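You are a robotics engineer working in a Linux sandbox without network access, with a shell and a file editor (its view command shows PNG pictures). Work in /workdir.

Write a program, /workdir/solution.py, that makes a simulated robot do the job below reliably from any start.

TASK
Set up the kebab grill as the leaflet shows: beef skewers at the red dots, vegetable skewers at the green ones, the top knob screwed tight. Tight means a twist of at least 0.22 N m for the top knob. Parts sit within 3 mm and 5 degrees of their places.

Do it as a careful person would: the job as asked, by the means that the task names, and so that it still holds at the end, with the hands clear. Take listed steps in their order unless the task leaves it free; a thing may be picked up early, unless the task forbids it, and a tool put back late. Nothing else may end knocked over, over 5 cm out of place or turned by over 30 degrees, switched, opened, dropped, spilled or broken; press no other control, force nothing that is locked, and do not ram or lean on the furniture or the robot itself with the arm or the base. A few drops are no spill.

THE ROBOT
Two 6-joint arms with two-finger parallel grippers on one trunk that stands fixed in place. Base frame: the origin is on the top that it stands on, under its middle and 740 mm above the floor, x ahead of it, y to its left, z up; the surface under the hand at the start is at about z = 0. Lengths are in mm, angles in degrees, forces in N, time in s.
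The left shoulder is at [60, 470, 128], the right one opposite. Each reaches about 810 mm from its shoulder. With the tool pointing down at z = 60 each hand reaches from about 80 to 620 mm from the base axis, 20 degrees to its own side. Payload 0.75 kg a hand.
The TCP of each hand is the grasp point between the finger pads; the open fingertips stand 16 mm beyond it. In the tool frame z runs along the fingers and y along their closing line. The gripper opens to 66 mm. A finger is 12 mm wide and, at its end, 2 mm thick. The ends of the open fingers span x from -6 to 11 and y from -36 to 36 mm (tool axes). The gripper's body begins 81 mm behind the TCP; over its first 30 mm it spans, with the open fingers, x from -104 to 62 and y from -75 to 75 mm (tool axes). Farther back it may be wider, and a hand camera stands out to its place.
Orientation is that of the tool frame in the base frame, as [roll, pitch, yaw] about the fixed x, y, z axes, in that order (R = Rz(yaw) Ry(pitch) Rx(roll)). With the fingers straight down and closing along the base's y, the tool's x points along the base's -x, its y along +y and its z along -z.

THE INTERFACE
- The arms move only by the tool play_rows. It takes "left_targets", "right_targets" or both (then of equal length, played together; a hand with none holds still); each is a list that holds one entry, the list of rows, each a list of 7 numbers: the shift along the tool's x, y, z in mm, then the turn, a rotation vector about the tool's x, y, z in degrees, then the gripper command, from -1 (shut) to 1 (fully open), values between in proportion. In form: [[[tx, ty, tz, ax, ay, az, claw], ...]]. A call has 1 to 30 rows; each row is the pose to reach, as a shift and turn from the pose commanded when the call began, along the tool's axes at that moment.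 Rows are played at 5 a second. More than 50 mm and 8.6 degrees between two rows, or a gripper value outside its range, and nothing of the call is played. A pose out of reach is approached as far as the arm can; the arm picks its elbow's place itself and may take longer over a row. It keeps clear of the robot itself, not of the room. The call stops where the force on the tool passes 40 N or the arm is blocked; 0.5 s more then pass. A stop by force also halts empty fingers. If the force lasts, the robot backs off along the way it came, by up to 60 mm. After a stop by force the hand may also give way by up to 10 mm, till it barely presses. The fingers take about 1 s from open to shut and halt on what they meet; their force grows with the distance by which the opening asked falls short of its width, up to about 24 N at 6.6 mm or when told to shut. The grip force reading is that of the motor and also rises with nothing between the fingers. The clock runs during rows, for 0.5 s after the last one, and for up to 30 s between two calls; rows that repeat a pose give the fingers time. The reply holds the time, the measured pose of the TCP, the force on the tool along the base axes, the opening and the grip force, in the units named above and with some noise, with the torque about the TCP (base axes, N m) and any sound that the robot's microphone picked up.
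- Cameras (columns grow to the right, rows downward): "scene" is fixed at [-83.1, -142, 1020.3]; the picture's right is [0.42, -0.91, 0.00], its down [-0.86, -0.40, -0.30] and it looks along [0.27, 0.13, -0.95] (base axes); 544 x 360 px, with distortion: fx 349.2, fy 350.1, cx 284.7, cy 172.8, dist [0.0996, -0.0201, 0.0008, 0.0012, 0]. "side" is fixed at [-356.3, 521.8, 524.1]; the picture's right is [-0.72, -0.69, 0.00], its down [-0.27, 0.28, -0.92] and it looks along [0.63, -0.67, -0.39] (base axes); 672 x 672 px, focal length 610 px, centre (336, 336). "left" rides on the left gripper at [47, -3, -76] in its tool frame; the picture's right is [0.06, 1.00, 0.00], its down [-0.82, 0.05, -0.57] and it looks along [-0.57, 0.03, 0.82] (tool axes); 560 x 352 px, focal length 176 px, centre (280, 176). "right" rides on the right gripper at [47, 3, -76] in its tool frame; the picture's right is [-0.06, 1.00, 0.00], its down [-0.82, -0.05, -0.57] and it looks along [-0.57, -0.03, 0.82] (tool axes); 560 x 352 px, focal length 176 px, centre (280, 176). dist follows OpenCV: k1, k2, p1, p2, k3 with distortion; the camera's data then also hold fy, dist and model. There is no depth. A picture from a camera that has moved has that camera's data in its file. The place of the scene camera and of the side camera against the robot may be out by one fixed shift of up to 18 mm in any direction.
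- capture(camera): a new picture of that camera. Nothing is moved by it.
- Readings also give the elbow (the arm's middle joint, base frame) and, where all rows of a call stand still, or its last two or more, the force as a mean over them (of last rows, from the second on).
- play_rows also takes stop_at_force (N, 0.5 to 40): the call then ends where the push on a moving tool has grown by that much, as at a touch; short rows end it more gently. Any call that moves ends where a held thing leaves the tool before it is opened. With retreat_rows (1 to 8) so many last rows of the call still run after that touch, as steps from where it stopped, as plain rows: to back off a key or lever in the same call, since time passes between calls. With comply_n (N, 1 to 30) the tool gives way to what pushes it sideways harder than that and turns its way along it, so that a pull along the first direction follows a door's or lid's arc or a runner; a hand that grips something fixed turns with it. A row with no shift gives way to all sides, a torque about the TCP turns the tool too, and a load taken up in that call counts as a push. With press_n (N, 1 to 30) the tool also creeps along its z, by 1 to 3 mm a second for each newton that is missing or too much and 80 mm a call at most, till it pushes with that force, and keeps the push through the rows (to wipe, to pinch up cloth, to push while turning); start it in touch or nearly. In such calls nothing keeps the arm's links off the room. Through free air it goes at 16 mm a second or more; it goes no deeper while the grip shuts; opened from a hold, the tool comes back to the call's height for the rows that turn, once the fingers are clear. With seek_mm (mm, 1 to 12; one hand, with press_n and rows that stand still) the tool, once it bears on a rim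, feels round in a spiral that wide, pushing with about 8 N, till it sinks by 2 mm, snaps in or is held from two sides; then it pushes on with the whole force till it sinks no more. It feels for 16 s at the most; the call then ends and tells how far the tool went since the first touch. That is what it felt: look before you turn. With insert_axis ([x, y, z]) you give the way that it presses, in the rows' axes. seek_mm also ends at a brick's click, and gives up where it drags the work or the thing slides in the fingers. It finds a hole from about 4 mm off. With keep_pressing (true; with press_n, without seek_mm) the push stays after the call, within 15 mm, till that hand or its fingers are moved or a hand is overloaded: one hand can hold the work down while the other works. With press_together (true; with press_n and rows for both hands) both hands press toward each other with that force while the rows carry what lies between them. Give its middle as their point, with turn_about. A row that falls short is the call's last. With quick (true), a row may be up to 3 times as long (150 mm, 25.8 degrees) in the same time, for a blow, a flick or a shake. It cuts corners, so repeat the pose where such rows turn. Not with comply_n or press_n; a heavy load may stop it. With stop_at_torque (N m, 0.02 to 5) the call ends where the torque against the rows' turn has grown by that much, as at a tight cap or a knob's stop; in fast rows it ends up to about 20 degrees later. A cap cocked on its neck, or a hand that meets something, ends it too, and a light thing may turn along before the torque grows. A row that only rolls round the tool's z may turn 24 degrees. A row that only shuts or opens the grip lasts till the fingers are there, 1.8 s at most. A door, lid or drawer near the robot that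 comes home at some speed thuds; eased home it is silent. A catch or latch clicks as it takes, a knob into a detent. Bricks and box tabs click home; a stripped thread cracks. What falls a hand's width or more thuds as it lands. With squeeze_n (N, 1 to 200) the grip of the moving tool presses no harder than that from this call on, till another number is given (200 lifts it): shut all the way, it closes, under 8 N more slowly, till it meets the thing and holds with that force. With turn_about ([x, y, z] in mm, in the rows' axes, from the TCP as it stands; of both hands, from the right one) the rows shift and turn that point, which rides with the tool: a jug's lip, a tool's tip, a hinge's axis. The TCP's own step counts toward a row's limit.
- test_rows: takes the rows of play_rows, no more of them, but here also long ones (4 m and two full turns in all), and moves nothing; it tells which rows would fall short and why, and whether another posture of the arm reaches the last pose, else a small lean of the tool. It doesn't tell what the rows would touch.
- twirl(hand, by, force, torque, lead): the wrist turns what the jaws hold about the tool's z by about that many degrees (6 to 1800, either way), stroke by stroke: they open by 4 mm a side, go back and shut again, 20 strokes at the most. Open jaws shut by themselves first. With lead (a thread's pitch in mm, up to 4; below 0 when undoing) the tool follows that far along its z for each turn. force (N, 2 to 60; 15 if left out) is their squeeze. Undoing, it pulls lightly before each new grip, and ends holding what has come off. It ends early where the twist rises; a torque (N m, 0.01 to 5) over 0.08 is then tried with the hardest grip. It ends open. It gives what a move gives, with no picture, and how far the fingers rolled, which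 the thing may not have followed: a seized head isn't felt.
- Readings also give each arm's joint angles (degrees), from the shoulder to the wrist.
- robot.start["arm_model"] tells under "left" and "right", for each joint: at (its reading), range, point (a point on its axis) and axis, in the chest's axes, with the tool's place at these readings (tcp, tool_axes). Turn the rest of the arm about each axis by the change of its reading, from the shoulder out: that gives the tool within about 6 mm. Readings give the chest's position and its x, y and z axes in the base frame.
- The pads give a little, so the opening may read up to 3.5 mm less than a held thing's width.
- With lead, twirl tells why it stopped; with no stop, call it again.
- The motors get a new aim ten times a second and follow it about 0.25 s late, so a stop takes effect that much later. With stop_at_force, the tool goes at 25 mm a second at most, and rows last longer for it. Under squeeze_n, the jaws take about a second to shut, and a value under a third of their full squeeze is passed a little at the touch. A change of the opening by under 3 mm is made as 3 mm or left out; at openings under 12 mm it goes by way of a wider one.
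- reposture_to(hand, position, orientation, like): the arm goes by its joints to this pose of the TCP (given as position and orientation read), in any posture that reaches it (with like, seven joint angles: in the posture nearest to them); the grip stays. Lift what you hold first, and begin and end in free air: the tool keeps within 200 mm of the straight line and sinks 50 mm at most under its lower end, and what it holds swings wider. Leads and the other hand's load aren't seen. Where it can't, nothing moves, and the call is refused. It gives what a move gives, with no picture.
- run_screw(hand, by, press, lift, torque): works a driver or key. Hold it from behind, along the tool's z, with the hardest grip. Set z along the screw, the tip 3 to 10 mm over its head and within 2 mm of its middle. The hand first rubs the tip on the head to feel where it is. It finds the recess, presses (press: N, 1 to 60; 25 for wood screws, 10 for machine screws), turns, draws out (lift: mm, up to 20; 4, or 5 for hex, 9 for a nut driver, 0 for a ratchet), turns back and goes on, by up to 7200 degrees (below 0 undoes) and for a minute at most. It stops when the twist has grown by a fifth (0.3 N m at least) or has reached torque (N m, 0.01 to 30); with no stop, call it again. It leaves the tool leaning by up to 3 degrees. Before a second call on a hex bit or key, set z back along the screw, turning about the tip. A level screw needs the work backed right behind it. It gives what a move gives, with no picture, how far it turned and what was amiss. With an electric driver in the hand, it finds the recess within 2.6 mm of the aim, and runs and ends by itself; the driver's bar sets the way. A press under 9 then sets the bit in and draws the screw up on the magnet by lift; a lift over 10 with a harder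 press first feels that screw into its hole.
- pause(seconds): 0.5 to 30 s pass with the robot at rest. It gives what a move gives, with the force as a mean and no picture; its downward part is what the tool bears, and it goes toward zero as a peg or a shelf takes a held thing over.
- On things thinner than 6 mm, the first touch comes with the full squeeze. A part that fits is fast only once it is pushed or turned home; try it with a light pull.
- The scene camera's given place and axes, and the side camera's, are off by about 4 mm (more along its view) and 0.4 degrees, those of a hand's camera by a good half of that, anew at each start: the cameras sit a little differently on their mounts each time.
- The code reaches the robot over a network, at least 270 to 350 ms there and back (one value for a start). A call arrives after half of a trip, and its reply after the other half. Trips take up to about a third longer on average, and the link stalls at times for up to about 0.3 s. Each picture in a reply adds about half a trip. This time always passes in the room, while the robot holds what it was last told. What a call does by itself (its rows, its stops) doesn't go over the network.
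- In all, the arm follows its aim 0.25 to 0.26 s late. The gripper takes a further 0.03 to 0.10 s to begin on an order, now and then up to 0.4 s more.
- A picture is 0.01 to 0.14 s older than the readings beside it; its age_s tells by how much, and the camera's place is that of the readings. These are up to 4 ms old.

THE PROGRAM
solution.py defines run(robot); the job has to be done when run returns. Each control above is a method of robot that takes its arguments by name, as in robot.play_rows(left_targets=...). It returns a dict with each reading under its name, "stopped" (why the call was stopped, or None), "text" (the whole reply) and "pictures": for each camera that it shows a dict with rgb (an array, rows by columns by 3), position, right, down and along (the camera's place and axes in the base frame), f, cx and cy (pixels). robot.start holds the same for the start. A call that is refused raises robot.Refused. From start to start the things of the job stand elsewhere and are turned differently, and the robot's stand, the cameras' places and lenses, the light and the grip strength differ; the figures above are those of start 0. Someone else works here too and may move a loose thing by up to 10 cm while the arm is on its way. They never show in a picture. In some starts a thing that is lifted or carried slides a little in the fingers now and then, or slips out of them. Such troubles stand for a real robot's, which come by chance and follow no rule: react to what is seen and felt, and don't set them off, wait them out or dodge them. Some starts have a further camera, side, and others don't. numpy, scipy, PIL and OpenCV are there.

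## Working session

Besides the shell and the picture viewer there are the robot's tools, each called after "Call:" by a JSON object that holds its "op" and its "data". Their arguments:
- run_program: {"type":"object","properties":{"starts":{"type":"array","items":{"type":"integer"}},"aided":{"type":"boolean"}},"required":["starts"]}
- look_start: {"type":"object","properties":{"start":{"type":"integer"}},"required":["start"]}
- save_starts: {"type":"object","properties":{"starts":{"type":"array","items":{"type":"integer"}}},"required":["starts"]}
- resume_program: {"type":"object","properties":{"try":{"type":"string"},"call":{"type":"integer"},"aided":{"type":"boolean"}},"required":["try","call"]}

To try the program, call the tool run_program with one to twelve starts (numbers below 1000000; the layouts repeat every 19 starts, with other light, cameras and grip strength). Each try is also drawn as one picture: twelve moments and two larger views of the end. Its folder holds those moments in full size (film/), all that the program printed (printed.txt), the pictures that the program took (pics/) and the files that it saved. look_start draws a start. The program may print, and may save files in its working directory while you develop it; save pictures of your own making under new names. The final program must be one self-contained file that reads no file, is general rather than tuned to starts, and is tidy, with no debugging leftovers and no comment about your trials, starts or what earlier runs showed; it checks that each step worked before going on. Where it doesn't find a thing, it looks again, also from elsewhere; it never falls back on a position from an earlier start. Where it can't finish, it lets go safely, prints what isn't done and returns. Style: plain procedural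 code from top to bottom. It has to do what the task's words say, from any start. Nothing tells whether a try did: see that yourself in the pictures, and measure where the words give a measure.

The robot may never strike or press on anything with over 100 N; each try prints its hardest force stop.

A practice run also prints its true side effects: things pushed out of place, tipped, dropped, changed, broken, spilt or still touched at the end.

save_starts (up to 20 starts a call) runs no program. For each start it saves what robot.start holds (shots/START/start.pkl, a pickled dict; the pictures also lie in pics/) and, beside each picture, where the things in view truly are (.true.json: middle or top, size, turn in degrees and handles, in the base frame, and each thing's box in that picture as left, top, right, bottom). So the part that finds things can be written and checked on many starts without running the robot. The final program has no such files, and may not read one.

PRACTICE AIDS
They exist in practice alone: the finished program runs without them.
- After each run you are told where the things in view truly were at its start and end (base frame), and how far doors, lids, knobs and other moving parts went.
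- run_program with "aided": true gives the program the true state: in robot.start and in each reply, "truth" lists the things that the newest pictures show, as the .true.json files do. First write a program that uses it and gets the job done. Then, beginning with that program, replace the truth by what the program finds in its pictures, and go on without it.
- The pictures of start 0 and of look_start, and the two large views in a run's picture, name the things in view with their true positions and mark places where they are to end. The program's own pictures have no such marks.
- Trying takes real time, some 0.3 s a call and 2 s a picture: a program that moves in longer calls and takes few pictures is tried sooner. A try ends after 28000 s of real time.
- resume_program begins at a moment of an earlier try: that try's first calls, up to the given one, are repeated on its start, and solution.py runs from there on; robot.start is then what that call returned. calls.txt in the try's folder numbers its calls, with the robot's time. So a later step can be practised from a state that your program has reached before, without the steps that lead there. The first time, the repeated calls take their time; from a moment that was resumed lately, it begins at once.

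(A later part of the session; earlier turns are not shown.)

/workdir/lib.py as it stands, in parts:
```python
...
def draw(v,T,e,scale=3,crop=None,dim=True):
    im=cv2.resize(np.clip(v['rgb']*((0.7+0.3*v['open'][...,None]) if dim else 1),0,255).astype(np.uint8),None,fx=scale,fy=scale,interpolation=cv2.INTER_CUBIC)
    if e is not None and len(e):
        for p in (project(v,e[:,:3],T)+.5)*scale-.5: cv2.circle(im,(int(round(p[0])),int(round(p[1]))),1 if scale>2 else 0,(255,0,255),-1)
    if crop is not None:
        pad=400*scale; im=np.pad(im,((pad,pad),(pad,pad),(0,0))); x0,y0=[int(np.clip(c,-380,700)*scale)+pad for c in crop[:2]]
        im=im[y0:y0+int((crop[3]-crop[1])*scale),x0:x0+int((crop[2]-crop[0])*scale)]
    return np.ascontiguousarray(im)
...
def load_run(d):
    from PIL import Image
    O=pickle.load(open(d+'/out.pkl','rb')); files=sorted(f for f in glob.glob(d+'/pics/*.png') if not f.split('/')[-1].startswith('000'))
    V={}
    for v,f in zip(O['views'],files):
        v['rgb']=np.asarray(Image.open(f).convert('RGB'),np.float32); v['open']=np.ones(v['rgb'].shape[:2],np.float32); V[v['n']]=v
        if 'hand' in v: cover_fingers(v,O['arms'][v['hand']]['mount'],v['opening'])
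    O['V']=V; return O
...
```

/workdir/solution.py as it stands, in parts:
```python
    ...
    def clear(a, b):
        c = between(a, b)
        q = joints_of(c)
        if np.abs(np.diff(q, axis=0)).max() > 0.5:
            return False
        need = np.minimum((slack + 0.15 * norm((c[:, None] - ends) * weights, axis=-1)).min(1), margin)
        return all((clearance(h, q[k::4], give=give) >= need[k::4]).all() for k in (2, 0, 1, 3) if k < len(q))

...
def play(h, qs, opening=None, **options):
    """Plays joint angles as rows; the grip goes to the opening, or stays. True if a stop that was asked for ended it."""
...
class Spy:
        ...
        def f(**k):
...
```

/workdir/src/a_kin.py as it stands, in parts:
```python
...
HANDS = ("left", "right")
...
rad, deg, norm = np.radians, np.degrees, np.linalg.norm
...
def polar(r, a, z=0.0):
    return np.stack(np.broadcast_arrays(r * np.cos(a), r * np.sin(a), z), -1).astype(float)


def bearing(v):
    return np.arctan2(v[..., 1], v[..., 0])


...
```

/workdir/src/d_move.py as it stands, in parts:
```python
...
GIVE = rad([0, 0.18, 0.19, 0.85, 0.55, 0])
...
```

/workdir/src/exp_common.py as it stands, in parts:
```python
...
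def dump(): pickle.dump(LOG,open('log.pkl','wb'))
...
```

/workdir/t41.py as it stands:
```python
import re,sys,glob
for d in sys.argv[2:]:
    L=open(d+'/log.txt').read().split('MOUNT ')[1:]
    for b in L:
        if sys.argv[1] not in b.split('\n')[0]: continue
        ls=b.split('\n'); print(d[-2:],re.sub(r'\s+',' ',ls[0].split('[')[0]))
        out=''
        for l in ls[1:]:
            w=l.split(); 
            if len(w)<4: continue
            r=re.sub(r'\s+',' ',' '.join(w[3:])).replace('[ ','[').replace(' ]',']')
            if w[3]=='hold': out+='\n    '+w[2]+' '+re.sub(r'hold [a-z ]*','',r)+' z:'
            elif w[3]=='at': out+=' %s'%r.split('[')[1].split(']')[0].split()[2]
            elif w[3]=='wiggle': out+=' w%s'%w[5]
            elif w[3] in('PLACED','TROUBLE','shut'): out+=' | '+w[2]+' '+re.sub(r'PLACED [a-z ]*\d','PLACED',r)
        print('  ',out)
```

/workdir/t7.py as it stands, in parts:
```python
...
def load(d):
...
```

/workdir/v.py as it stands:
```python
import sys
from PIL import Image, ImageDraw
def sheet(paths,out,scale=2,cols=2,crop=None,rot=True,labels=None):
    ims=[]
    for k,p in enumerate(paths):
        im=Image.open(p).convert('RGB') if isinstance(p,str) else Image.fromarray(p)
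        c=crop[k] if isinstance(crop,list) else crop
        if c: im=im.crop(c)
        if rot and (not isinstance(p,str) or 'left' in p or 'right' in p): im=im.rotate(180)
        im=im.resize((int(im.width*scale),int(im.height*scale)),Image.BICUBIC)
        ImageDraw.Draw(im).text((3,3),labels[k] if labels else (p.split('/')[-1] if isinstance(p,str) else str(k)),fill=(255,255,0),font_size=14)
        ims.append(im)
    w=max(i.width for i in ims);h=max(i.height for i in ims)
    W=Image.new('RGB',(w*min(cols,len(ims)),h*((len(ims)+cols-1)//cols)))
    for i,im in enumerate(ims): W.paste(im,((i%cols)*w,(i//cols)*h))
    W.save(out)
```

```bash
cd /workdir && grep -h "PLACED .*skewer" runs/009_start*/log.txt | cut -d' ' -f5-; python t41.py star runs/009_start{23,33,35} ; python t41.py knob runs/009_start{23,33,35}; cat > t55.py <<'E'
from lib import *
for d in sorted(glob.glob('runs/009_start*'))+['runs/010_start47','runs/010_start49']:
    try: O=pickle.load(open(d+'/out.pkl','rb'))
    except Exception: continue
    out={}
    for n,tr in sorted(O['truth'].items()):
        if not tr: continue
        B=[t for t in tr if 'base' in t['name']]
        if not B: continue
        b=np.array(B[0]['centre'][:2])
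        for t in tr:
            if 'skewer' in t['name']:
                p=np.array(t['centre'])[:2]-b
                if norm(p)<75 and abs(t['centre'][2]-155)<3:
                    a=bearing(p); k=np.round((a-rad(B[0]['yaw']+90))/(np.pi/3)); a0=rad(B[0]['yaw']+90)+k*np.pi/3
                    out.setdefault(int(k%6),[]).append((n,round(p@polar(1,a0)[:2]-60,1),round(p@polar(1,a0+np.pi/2)[:2],1),t.get('tilt')))
    if out: print(d[-2:]); [print('  ',k,[tuple(map(lambda x:None if x is None else float(x),o)) for o in (v[min(2,len(v)-1)],v[-1])]) for k,v in out.items()]
E
python t55.py
```

```text
beef skewer 1 0.47 [ 7.   1.9 -0.2]
beef skewer 2 0.86 [2.7 4.8 0.2]
beef skewer 3 0.75 [4.7 4.3 0.1]
vegetable skewer 3 0.88 [-0.2  5.9  0.6]
vegetable skewer 1 0.98 [-0.7 -2.9  1. ]
vegetable skewer 2 0.75 [-1.6  6.8 -0.2]
beef skewer 3 0.75 [ 4.3 -0.7  0.1]
beef skewer 1 0.74 [ 1.8  3.6 -0.3]
beef skewer 2 0.57 [-0.1  6.5 -0.1]
vegetable skewer 2 0.69 [-1.5  5.1 -0.7]
vegetable skewer 1 1.00 [ 3.1  3.2 -0.2]
vegetable skewer 3 0.72 [ 1.5  3.2 -0.9]
beef skewer 2 0.83 [0.5 3.9 0.3]
beef skewer 3 0.93 [-2.1  4.  -0.3]
beef skewer 3 0.73 [2.7 7.8 0.3]
beef skewer 2 0.27 [-6.1  6.   0. ]
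beef skewer 1 0.98 [-3.8 -5.9 -0.8]
vegetable skewer 3 0.95 [ 2.3  4.5 -0.3]
vegetable skewer 1 0.73 [0.7 6.6 0.9]
vegetable skewer 2 0.86 [-3.9  1.7  1.9]
beef skewer 2 0.71 [-1.2  6.4 -0.2]
beef skewer 1 0.83 [ 3.1  7.3 -1.3]
23 star 1 None left 13.11 20.00 under 
    | p92 shut [-0.5 0.6 0.2] 23.60 32.60
    p93 0.71 [0.5 0.7 -0.1] [0. 0.8 -5.] z: 37.2 30.3 w29.26 w29.32 w28.74 w27.86 49.5
    p94 0.71 [0.1 0.3 -0.1] [0.3 -2.6 -1.1] z: 41.6 28.7 13.5 12.9 w12.44 w12.33 w12.00 w11.80 47.9
    p95 0.73 [0. -0.1 1.1] [0. 7. -0.4] z: 38.4 28.4 17.5 w16.42 w15.10 w10.41 9.4 3.3 8.4 | p96 PLACED 0.81 [0.7 0.8 2.1]
33 star 1 None left 14.52 20.00 under 
    | p79 shut [-0.2 -0.1 -1.3] 23.50 32.80
    p80 0.75 [0.9 0.8 -0.8] [-0.1 -0.2 -6.7] z: 40.7 29. 21. w20.72 w20.76 w20.93 w17.95 17.6 4.4 2.4 | p81 PLACED 0.65 [0.4 0.1 1.2]
35 star 1 None left 13.79 20.00 under 
    | p96 shut [-0.8 0.4 -2.] 25.20 32.70
    p97 0.82 [-0.6 0.3 0.2] [0.4 1.3 -0.] z: 38.2 23. 17.1 w16.69 w16.28 w15.70 w15.41 50.
    p98 0.75 [-0. 0.3 0.3] [2. 1. -0.2] z: 39.6 35.4 w28.03 24. 17.6 w17.35 w17.14 w17.07 w16.98 50.5
    p99 0.77 [-0.3 -0.2 0.1] [0.6 0.5 -0.] z: 41.7 35.5 w33.90 w29.38 28. 26.6 w26.26 w25.43 w23.91 w20.94 19.8 17.9 w17.95 w18.26 w12.49 3.3 7.5 | p100 PLACED 0.87 [1.6 0.7 3.3]
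23 knob 1 None right 13.32 28.00 over 
    | p98 shut [0.5 0.1 -0.8] 30.80 33.10
    p99 0.71 [2.3 -0.2 2.] [-0. -0. -0.] z: 13.8 3.9 3.9 5.1 | p102 TROUBLE a move was stopped in row 14 (left hand): the held thing left the tool; the commanded pose is now the measured one
33 knob 1 None right 11.97 20.00 over 
    | p83 shut [-0.7 -0.9 -0.9] 31.10 32.90
    p84 0.48 [1.9 -0.2 0.3] [-0.1 -0.1 0.] z: 14.3 6.7 w-1.70 -1.6 -1.6 -1.4
35 knob 1 None right 11.96 20.00 over 
    | p102 shut [-1.1 -0.1 -2.] 30.30 33.10
    p103 0.53 [1.2 -0.4 1.8] [-0.1 -0.1 -0.] z: 13.3 3.7 3.7 3.8
23
   5 [(70.0, 1.5, 2.5, 2.0), (106.0, 2.1, 3.3, 2.0)]
   1 [(75.0, 2.3, 2.4, 2.0), (106.0, -1.5, 1.1, 1.0)]
   0 [(80.0, 0.1, 3.6, 2.0), (106.0, 1.6, 1.2, 1.0)]
   2 [(87.0, -1.1, -1.9, 1.0), (106.0, 0.1, 2.4, 2.0)]
   4 [(92.0, -0.2, 3.7, 2.0), (106.0, -1.2, 3.3, 2.0)]
33
   1 [(53.0, 0.9, 0.7, 1.0), (92.0, -1.2, 2.9, 2.0)]
   3 [(59.0, 0.9, 2.8, 2.0), (92.0, -0.8, 1.4, 2.0)]
   5 [(64.0, -0.6, 2.8, 2.0), (92.0, -0.6, 2.8, 2.0)]
   0 [(69.0, -2.2, 3.1, 2.0), (92.0, -0.0, 2.6, 2.0)]
   4 [(74.0, 1.6, 1.4, 2.0), (92.0, -0.5, 2.2, 2.0)]
   2 [(79.0, 1.3, 2.2, 2.0), (92.0, -0.9, 1.8, 2.0)]
34
   3 [(60.0, -1.0, 3.2, 2.0), (78.0, -0.1, 4.3, 3.0)]
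   5 [(69.0, -1.4, 2.3, 2.0), (78.0, -1.1, 3.2, 2.0)]
35
   5 [(56.0, 0.8, 2.4, 3.0), (117.0, 1.7, 2.1, 2.0)]
   3 [(73.0, -1.1, -3.8, 2.0), (117.0, 0.0, 3.3, 2.0)]
   0 [(82.0, 0.2, 2.3, 2.0), (117.0, 1.3, 1.5, 2.0)]
   4 [(87.0, 0.2, 1.5, 2.0), (117.0, 0.4, 2.9, 2.0)]
   2 [(96.0, -1.4, 2.3, 2.0), (117.0, -1.4, 2.3, 2.0)]
36
   5 [(58.0, 0.8, 3.4, 2.0), (66.0, 0.8, 3.4, 2.0)]
   1 [(63.0, 1.3, 3.2, 2.0), (66.0, 1.3, 3.2, 2.0)]
47
   1 [(48.0, -0.2, -1.6, 1.0), (74.0, -0.2, -1.6, 1.0)]
   4 [(56.0, -0.4, 2.5, 2.0), (74.0, -0.4, 2.5, 2.0)]
   2 [(65.0, -0.6, -1.8, 1.0), (74.0, -1.3, -1.1, 2.0)]
49
   4 [(57.0, 0.5, 0.7, 1.0), (75.0, 0.5, 0.7, 1.0)]
   2 [(67.0, -0.2, 1.3, 1.0), (75.0, 0.4, 2.1, 1.0)]
```

```bash
cd /workdir && for s in 33 35 23; do sed -n '/MOUNT star/,/PLACED star/p' runs/009_start$s/log.txt | cut -d' ' -f1,4- | sed 's/  */ /g'; done
```

```text
404 MOUNT star 1 None left 14.52 20.00 under [-36.1 32.4 85.2 10.6 44.3 -28.4]
407 locate star 1 0.95 [-0.3 1.4 -0.7]
409 locate star 1 0.88 [ 0.2 0.1 -0.1]
409 both [-0. -0.1 0. ]
412 shut [-0.2 -0.1 -1.3] 23.50 32.80
413 bring True 16.53 [-67.9 16.1 58.4 8.6 87. -24.3]
415 hold star 0.75 [ 0.9 0.8 -0.8] [-0.1 -0.2 -6.7]
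415 base 0.27 11 [ 0.1 0. 0. -0. ]
416 at 40.00 [ 1.8 -0.1 40.7] [-0.5 1.8 -1.7]
421 at 23.00 [-0.9 0.9 29. ] [ 3. -7.4 4.9]
422 at 8.00 [-1.3 0.5 21. ] [-0.2 -4.8 8.6]
423 wiggle 1.50 20.72 [ 1.2 -5.6 6. ]
424 wiggle 3.00 20.76 [ 0.9 -4.2 5. ]
425 wiggle 4.50 20.93 [ 0.9 -4.6 6.1]
426 wiggle 6.00 17.95 [ 1.3 -3.7 4.8]
427 at 8.00 [-1.1 0.6 17.6] [ 0.9 -5.2 6.8]
428 at -7.00 [-0.7 0.8 4.4] [ 2.1 -6.1 3.9]
429 at 3.87 [-1. 1.1 2.4] [-1.8 3.9 -3. ]
432 PLACED star 1 0.65 [0.4 0.1 1.2]
524 MOUNT star 1 None left 13.79 20.00 under [-36.5 35. 80.7 4.9 44.7 -13.1]
527 locate star 1 0.98 [-1.3 2.6 -0.5]
529 locate star 1 0.90 [-0.1 -0.5 0.4]
529 both [ 0. 0.3 -0.1]
533 shut [-0.8 0.4 -2. ] 25.20 32.70
534 bring True 16.72 [-66.1 20.5 51.7 9.8 90.1 -28.1]
536 hold star 0.82 [-0.6 0.3 0.2] [ 0.4 1.3 -0. ]
536 base 0.53 15 [-0.7 0.4 -0. -0.2]
537 at 40.00 [ 0.6 -0.8 38.2] [ 2.8 -5.8 1.6]
540 at 23.00 [-0.1 1.7 23. ] [ 3.2 -6.1 0.9]
541 at 8.00 [ 0.1 1.2 17.1] [ 1.5 -3.9 5.9]
542 wiggle 1.50 16.69 [ 1.4 -4.6 4.3]
543 wiggle 3.00 16.28 [ 1. -4.4 4.9]
544 wiggle 4.50 15.70 [ 1.2 -4.1 4.5]
545 wiggle 6.00 15.41 [ 1.2 -3.5 3.6]
546 at 48.00 [ 0.2 1.3 50. ] [-2.4 4.5 -2.7]
547 hold star 0.75 [-0. 0.3 0.3] [ 2. 1. -0.2]
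547 base 0.90 10 [-0.4 0.3 -0. -0.1]
548 at 40.00 [-0.8 0.6 39.6] [ 2.2 -4.6 1.5]
553 at 23.00 [-0.4 -1.1 35.4] [ 1.5 -5.8 6.6]
554 wiggle 1.50 28.03 [ 1.3 -3.1 1.6]
555 at 23.00 [ 1. 1.6 24. ] [ 1.5 -3.8 1.9]
556 at 8.00 [ 0.9 1.3 17.6] [ 0.4 -2.6 5.6]
557 wiggle 1.50 17.35 [ 0. -2.8 4.3]
558 wiggle 3.00 17.14 [ 0.1 -2.5 5. ]
559 wiggle 4.50 17.07 [ 0.1 -2.7 4.4]
560 wiggle 6.00 16.98 [ 0.8 -2.9 4.3]
561 at 48.00 [ 1.6 0.6 50.5] [-2.6 4.6 -4. ]
562 hold star 0.77 [-0.3 -0.2 0.1] [ 0.6 0.5 -0. ]
562 base 0.00 5 [0. 0. 0. 0.]
563 at 40.00 [ 0.4 0. 41.7] [ 2. -5.1 0.8]
568 at 23.00 [ 0.1 -2. 35.5] [ 1.1 -3.5 5.8]
569 wiggle 1.50 33.90 [ 0.9 -4.4 4.1]
570 wiggle 3.00 29.38 [ 1.5 -4. 1.9]
571 at 23.00 [ 3.3 0.8 28. ] [ 0.6 -3.5 2.7]
572 at 8.00 [ 2.8 0.8 26.6] [ 0. -0.4 9.2]
573 wiggle 1.50 26.26 [ 0.8 -1.7 3.6]
574 wiggle 3.00 25.43 [ 0.4 -2.4 3.8]
575 wiggle 4.50 23.91 [-0.4 -0.6 3. ]
576 wiggle 6.00 20.94 [-0.6 -0.7 3.6]
577 at 8.00 [ 1. 1.5 19.8] [-1.4 0.4 5.8]
578 at -7.00 [ 1.2 1.1 17.9] [-2.9 2.2 12.9]
579 wiggle 1.50 17.95 [ 0. -2.3 3.5]
580 wiggle 3.00 18.26 [-0.6 -1.7 5.1]
581 wiggle 4.50 12.49 [-0.5 -1.8 2.4]
582 at -7.00 [1. 0.7 3.3] [-0.8 -1.1 4.8]
583 at 2.75 [1.2 1.2 7.5] [-4.5 5.8 -4.1]
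586 PLACED star 1 0.87 [1.6 0.7 3.3]
527 MOUNT star 1 None left 13.11 20.00 under [-27.1 31.2 87.1 11.4 43.9 -30.6]
530 locate star 1 0.98 [-0.7 -0. 0.5]
532 locate star 1 0.95 [0.2 0.3 0.1]
532 both [-0.1 -0.1 -0. ]
536 shut [-0.5 0.6 0.2] 23.60 32.60
537 bring True 13.08 [-63.8 6.5 72. 5.1 82.4 -15.9]
539 hold star 0.71 [ 0.5 0.7 -0.1] [ 0. 0.8 -5. ]
539 base 0.00 6 [0. 0. 0. 0.]
540 at 40.00 [ 1.5 0.4 37.2] [ 0.1 0.6 -1.1]
542 at 23.00 [-0.3 0.5 30.3] [ 1.2 -3.8 4.2]
543 wiggle 1.50 29.26 [ 0.8 -4.7 3.6]
544 wiggle 3.00 29.32 [ 1.1 -3.2 4.2]
545 wiggle 4.50 28.74 [ 0.4 -2.8 5. ]
546 wiggle 6.00 27.86 [ 0.2 -2.3 4.8]
547 at 48.00 [-0.3 1.2 49.5] [-2. 3.6 -2.9]
548 hold star 0.71 [ 0.1 0.3 -0.1] [ 0.3 -2.6 -1.1]
548 base 0.00 11 [0. 0. 0. 0.]
549 at 40.00 [ 0.1 0.5 41.6] [-0.6 3.3 -2.2]
551 at 23.00 [ 0.7 1.6 28.7] [ 1.3 -2.7 4. ]
552 at 8.00 [ 0.9 0.7 13.5] [ 0.8 -3.4 3.7]
553 at -7.00 [ 1.2 0.5 12.9] [-1. 0.9 13.5]
554 wiggle 1.50 12.44 [ 0.3 -4. 4.9]
555 wiggle 3.00 12.33 [ 0.1 -2.6 6.2]
556 wiggle 4.50 12.00 [ 0.8 -3.4 5.4]
557 wiggle 6.00 11.80 [ 0.5 -2.9 5.2]
558 at 48.00 [ 0.3 1.4 47.9] [-1.9 3. -4.4]
559 hold star 0.73 [ 0. -0.1 1.1] [ 0. 7. -0.4]
559 base 0.68 19 [ 0.4 -0.1 -0.1 0.1]
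560 at 40.00 [ 0.8 0.2 38.4] [ 1. -4.7 1.1]
565 at 23.00 [ 0.1 0.7 28.4] [ 1.2 -1.7 0.1]
566 at 8.00 [ 0.8 -0.2 17.5] [ 0.6 -0.6 6.6]
567 wiggle 1.50 16.42 [ 0.1 -1. 4. ]
568 wiggle 3.00 15.10 [ 0.5 -1.2 3.7]
569 wiggle 4.50 10.41 [ 0.9 -4.8 0.3]
570 at 8.00 [-0.4 0.2 9.4] [ 0.4 -4.1 -0.6]
571 at -7.00 [ 0.6 -0.2 3.3] [-0.9 -0.5 6.6]
572 at 2.77 [0.5 0.7 8.4] [-1.4 1.7 -2.1]
575 PLACED star 1 0.81 [0.7 0.8 2.1]
```

```bash
cd /workdir && cat > t56.py <<'E'
from lib import *
ims=[];labs=[]
for s,ns in ((33,(79,80,81)),(35,(97,98,99)),(23,(93,94,95))):
    O=load_run('runs/009_start%d'%s)
    for n in ns:
        v=O['V'][n]; ims.append(draw(v,None,None,2,(110,0,450,300),False)); labs.append('%d p%d'%(s,n))
sheet(ims,'view/a.png',1,3,rot=False,labels=labs)
E
python t56.py
```

```text
(no output)
```

View /workdir/view/a.png

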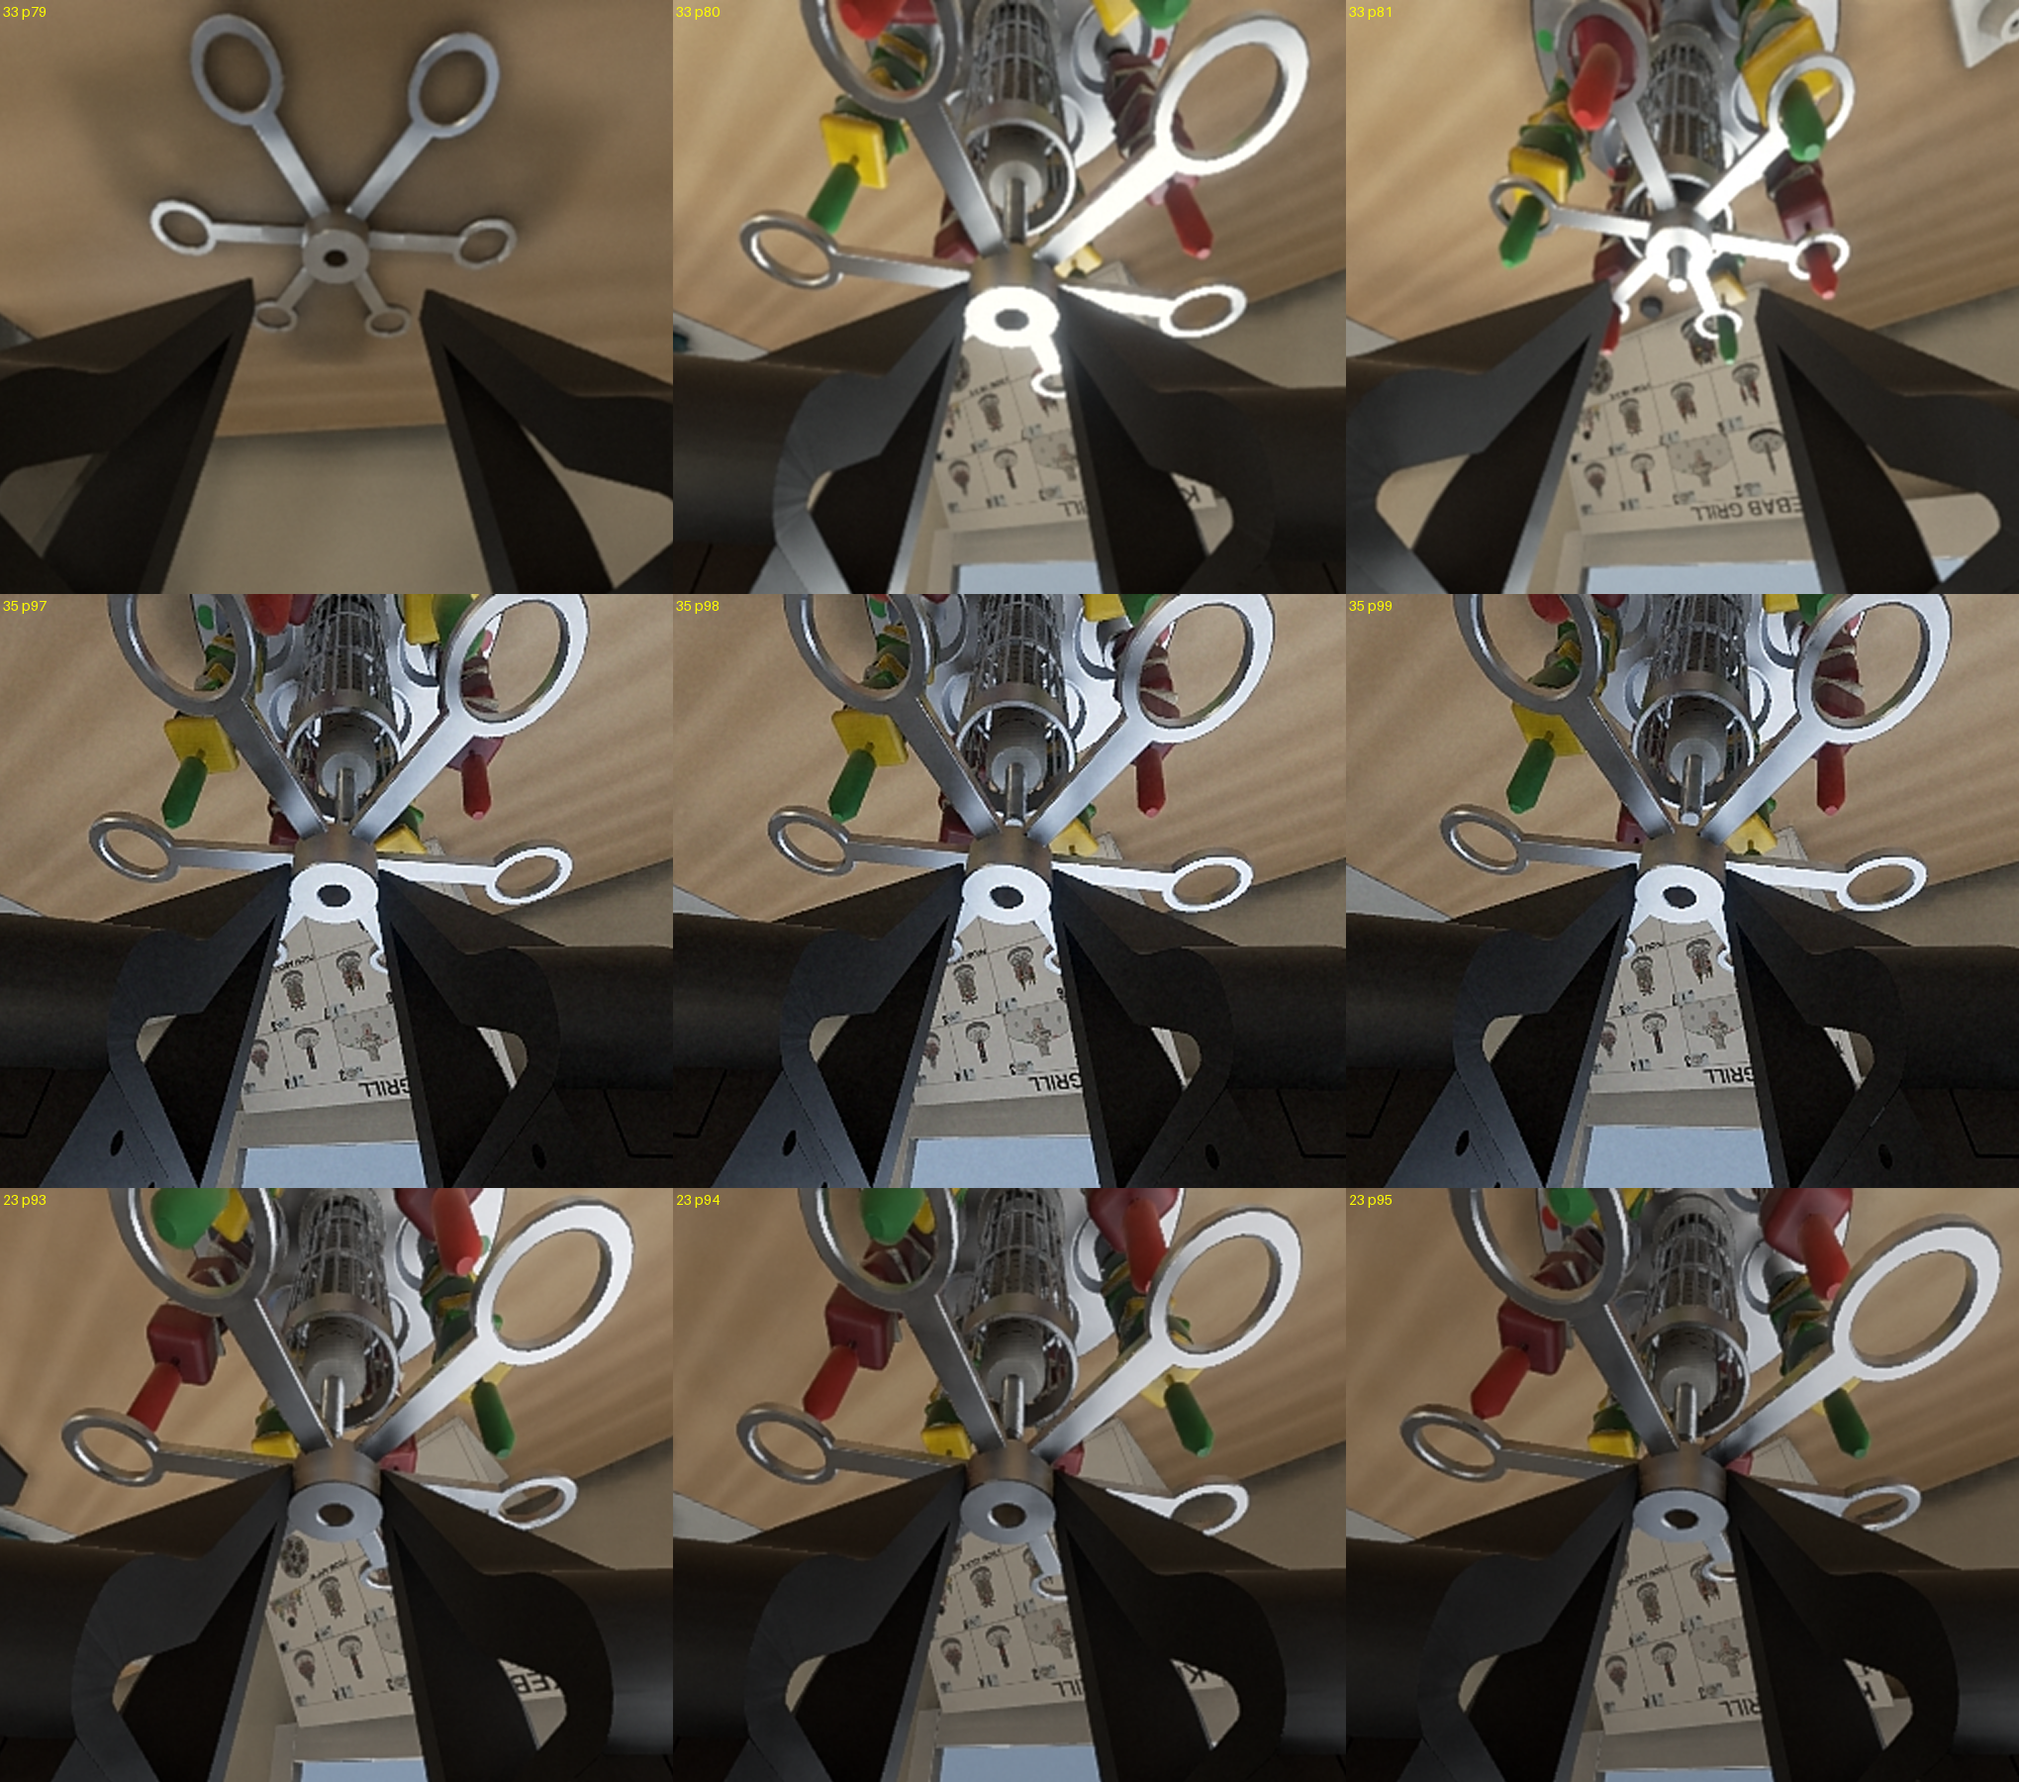

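```bash
cd /workdir && cp -r src bak/src_010 && cp solution.py bak/solution_010.py && cat > replay.py <<'E'
"""Replays a recorded try through the program that made it, to get the told joint angles."""
import sys,pickle,glob,json,os,numpy as np
from PIL import Image
d=os.path.abspath(sys.argv[1]); code=open(sys.argv[2]).read()
O=pickle.load(open(d+'/out.pkl','rb')); trace={n:r for n,_,r in O['trace']}
files=sorted(f for f in glob.glob(d+'/pics/*.png') if not f.split('/')[-1].startswith('000'))
def pic(f):
    j=json.load(open(f[:-4]+'.json')); j['rgb']=np.asarray(Image.open(f).convert('RGB')); return j
print(json.load(open(files[1][:-4]+'.json'))); print(os.listdir(d), sorted(os.listdir(d+'/pics'))[:8])
E
python replay.py runs/010_start49 bak/solution_010.py; cat fake.py | head -40; ls shots | head -30
```

```text
{'position': [304.8, 191.2, 351.1], 'right': [-0.815, 0.5034, -0.2868], 'down': [0.5748, 0.765, -0.2906], 'along': [0.0731, -0.4017, -0.9128], 'f': 175.9, 'cx': 280.0, 'cy': 176.0, 'age_s': 0.137}
['log.txt', 'film', 'calls.txt', 'solution.py', 'printed.txt', 'pics', 'out.pkl', 'film.png'] ['000_left.json', '000_left.png', '000_right.json', '000_right.png', '000_scene.json', '000_scene.png', '000_side.json', '000_side.png']
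# offline robot: perfect joints, checks the row limits; pictures are blank
import json
def truth(s):
    th={}
    for f in glob.glob('/workdir/shots/%d/pics/*.true.json'%(s%19)):
        for t in json.load(open(f))['things']: th[(t['name'],tuple(t['centre']))]=t
    return list(th.values())
class Fake:
    class Refused(Exception): pass
    def __init__(s,n,scene=None):
        s.start=pickle.load(open('/workdir/shots/%d/start.pkl'%n,'rb')); s.start['truth']=truth(n); s.scene=scene
        s.cmd={h:read_pose(s.start,h) for h in HANDS}; s.mount={h:inv(s.cmd[h])@make_view(s.start['pictures'][h])['T'] for h in HANDS}
        s.open={h:66. for h in HANDS}; s.clock=0; s.calls=0; s.pics=0; s.width={h:0 for h in HANDS}; s.way={h:np.zeros(6) for h in HANDS}
        s.q={h:ik(h,s.cmd[h]) for h in HANDS}
    def step(s,h,T):
        qc=ik(h,T); assert norm(fk(h,qc)[:3,3]-T[:3,3])<0.1,'out of reach'
        assert np.abs(qc-s.q[h]).max()<0.5,'jump'
        g=weight_torques(h,qc); c=qc+GIVE*g; b=STICK+[0,rad(.065)*abs(g[1]),0,0,0,0]; s.q[h]=np.clip(s.q[h],c-b,c+b)
    def reply(s):
        r={'clock':s.clock,'stopped':None,'text':''}; s.calls+=1
        for h in HANDS:
            T=fk(h,s.q[h]); r.update({h+'_position':T[:3,3].tolist(),h+'_orientation':Rotation.from_matrix(T[:3,:3]).as_euler('xyz',degrees=True).tolist(),h+'_opening':max(s.open[h],s.width[h]),h+'_force':[0,0,0],h+'_moment':[0,0,0],h+'_grasp_force':0})
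        return r
    def play_rows(s,left_targets=None,right_targets=None,**k):
        for h,t in (('left',left_targets),('right',right_targets)):
            if t is None: continue
            rows=np.array(t[0]); assert 1<=len(rows)<=30,len(rows); prev=s.cmd[h]
            for r in rows:
                T=s.cmd[h]@frame(r[:3],Rotation.from_rotvec(rad(r[3:6])).as_matrix()); D=inv(prev)@T; w=deg(rotvec(D[:3,:3]))
                assert norm(D[:3,3])<=50 and norm(w)<=8.6 and -1<=r[6]<=1,('row too long',norm(D[:3,3]),w)
                prev=T; s.step(h,T)
            s.cmd[h]=prev; s.open[h]=(rows[-1,6]+1)*33; s.clock+=.2*len(rows)+.9
        return s.reply()
    def reposture_to(s,hand,position,orientation):
        s.cmd[hand]=frame(position,Rotation.from_euler('xyz',orientation,degrees=True).as_matrix()); s.step(hand,s.cmd[hand]); s.clock+=1.7
        return s.reply()
    def pause(s,seconds): s.clock+=seconds; return s.reply()
    def capture(s,camera):
        p=dict(s.start['pictures'][camera]); s.pics+=1
        if camera in HANDS:
0
1
10
11
12
13
14
15
16
17
18
2
3
4
5
6
7
8
9
```

Call:
{"op": "save_starts", "data": {"starts": [47,49]}}

```text
shots/47: start.pkl, pics/000_scene.true.json, pics/000_right.true.json, pics/000_left.true.json, pics/000_side.true.json
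shots/49: start.pkl, pics/000_scene.true.json, pics/000_right.true.json, pics/000_left.true.json, pics/000_side.true.json
```

```bash
cd /workdir && cat > replay.py <<'E'
"""Replays a recorded try through the program that made it, to get the told joint angles."""
import sys,pickle,glob,json,os,numpy as np
from PIL import Image
d=os.path.abspath(sys.argv[1]); code=open(d+'/solution.py').read(); s=int(d.split('start')[-1])
O=pickle.load(open(d+'/out.pkl','rb')); trace={n:r for n,_,r in O['trace']}
files=sorted(f for f in glob.glob(d+'/pics/*.png') if not f.split('/')[-1].startswith('000'))
def pic(f):
    j=json.load(open(f[:-4]+'.json')); j['rgb']=np.asarray(Image.open(f).convert('RGB')); return j
class R:
    class Refused(Exception): pass
    def __init__(z): z.start=pickle.load(open('/workdir/shots/%d/start.pkl'%s,'rb')); z.n=0; z.p=0
    def capture(z,camera):
        z.n+=1; z.p+=1; assert z.n not in trace and camera in files[z.p-1],('diverged',z.n)
        return {'pictures':{camera:pic(files[z.p-1])},'truth':O['truth'][z.p]}
    def __getattr__(z,name):
        def f(**k):
            z.n+=1; assert z.n in trace,('diverged',z.n); return trace[z.n]
        return f
os.makedirs('/tmp/rp%d'%s,exist_ok=True); os.chdir('/tmp/rp%d'%s)
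g={}; exec(code,g); REC=[]; aim=g['motor_aim']; play=g['play']; rows=[]
def motor_aim(h,q):
    a=aim(h,q); rows.append((q.copy(),a+g['arms'][h]['offset'],g['arms'][h]['way'].copy(),g['weight_torques'](h,q))); return a
def play2(h,qs,*a,**k):
    rows.clear(); r=play(h,qs,*a,**k); REC.append(dict(n=g['COUNT']['calls'],h=h,rows=list(rows),q=g['arms'][h]['q'].copy(),t=g['bot']['reply']['clock'],load=len(g['arms'][h]['load']))); return r
g['motor_aim']=motor_aim; g['play']=play2; g['run'](R()); pickle.dump(REC,open('/workdir/runs/rec%d.pkl'%s,'wb')); print(len(REC),REC[-1]['n'])
E
sleep 5; (OMP_NUM_THREADS=1 python replay.py runs/010_start49 & OMP_NUM_THREADS=1 python replay.py runs/010_start47; wait)
```

```text
real 62 cpu 60+2 MB 440
252 327
real 68 cpu 66+2 MB 446
238 312
```

```bash
cd /workdir && cat > t57.py <<'E'
from lib import *
import matplotlib; matplotlib.use('Agg'); import matplotlib.pyplot as plt
fig,ax=plt.subplots(4,6,figsize=(20,12))
for a,(s,h) in zip(ax,[(s,h) for s in (47,49) for h in HANDS]):
    R=[r for r in pickle.load(open('runs/rec%d.pkl'%s,'rb')) if r['h']==h and r['n']>50]
    for j in range(6):
        X=[]
        for p,r in zip(R,R[1:]):
            g,aim,way,load=r['rows'][-1]; mv=r['q'][j]-p['q'][j]
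            X.append((load[j],deg(aim[j]+GIVE[j]*load[j]-r['q'][j]),way[j],deg(mv),len(r['rows'])))
        X=np.array(X); a[j].scatter(np.sign(X[:,3])*np.log10(1+np.abs(X[:,3])*10),X[:,1],c=X[:,2],cmap='coolwarm',s=14); a[j].set_ylim(-1.6,1.6); a[j].grid(); a[j].set_title('%d %s j%d'%(s,h,j))
plt.tight_layout(); plt.savefig('view/a.png',dpi=90)
R=pickle.load(open('runs/rec49.pkl','rb'))
for r in R:
    if 198<=r['n']<=213 and r['h']=='left':
        g,aim,way,load=r['rows'][-1]; print(r['n'],deg(g)[:5],deg(r['q']-g)[:5],way[:5],deg(aim+GIVE*load-r['q'])[:5],load[1:3])
E
python t57.py
```

```text
Traceback (most recent call last):
  File "/workdir/t57.py", line 2, in <module>
    import matplotlib; matplotlib.use('Agg'); import matplotlib.pyplot as plt
    ^^^^^^^^^^^^^^^^^
ModuleNotFoundError: No module named 'matplotlib'
```

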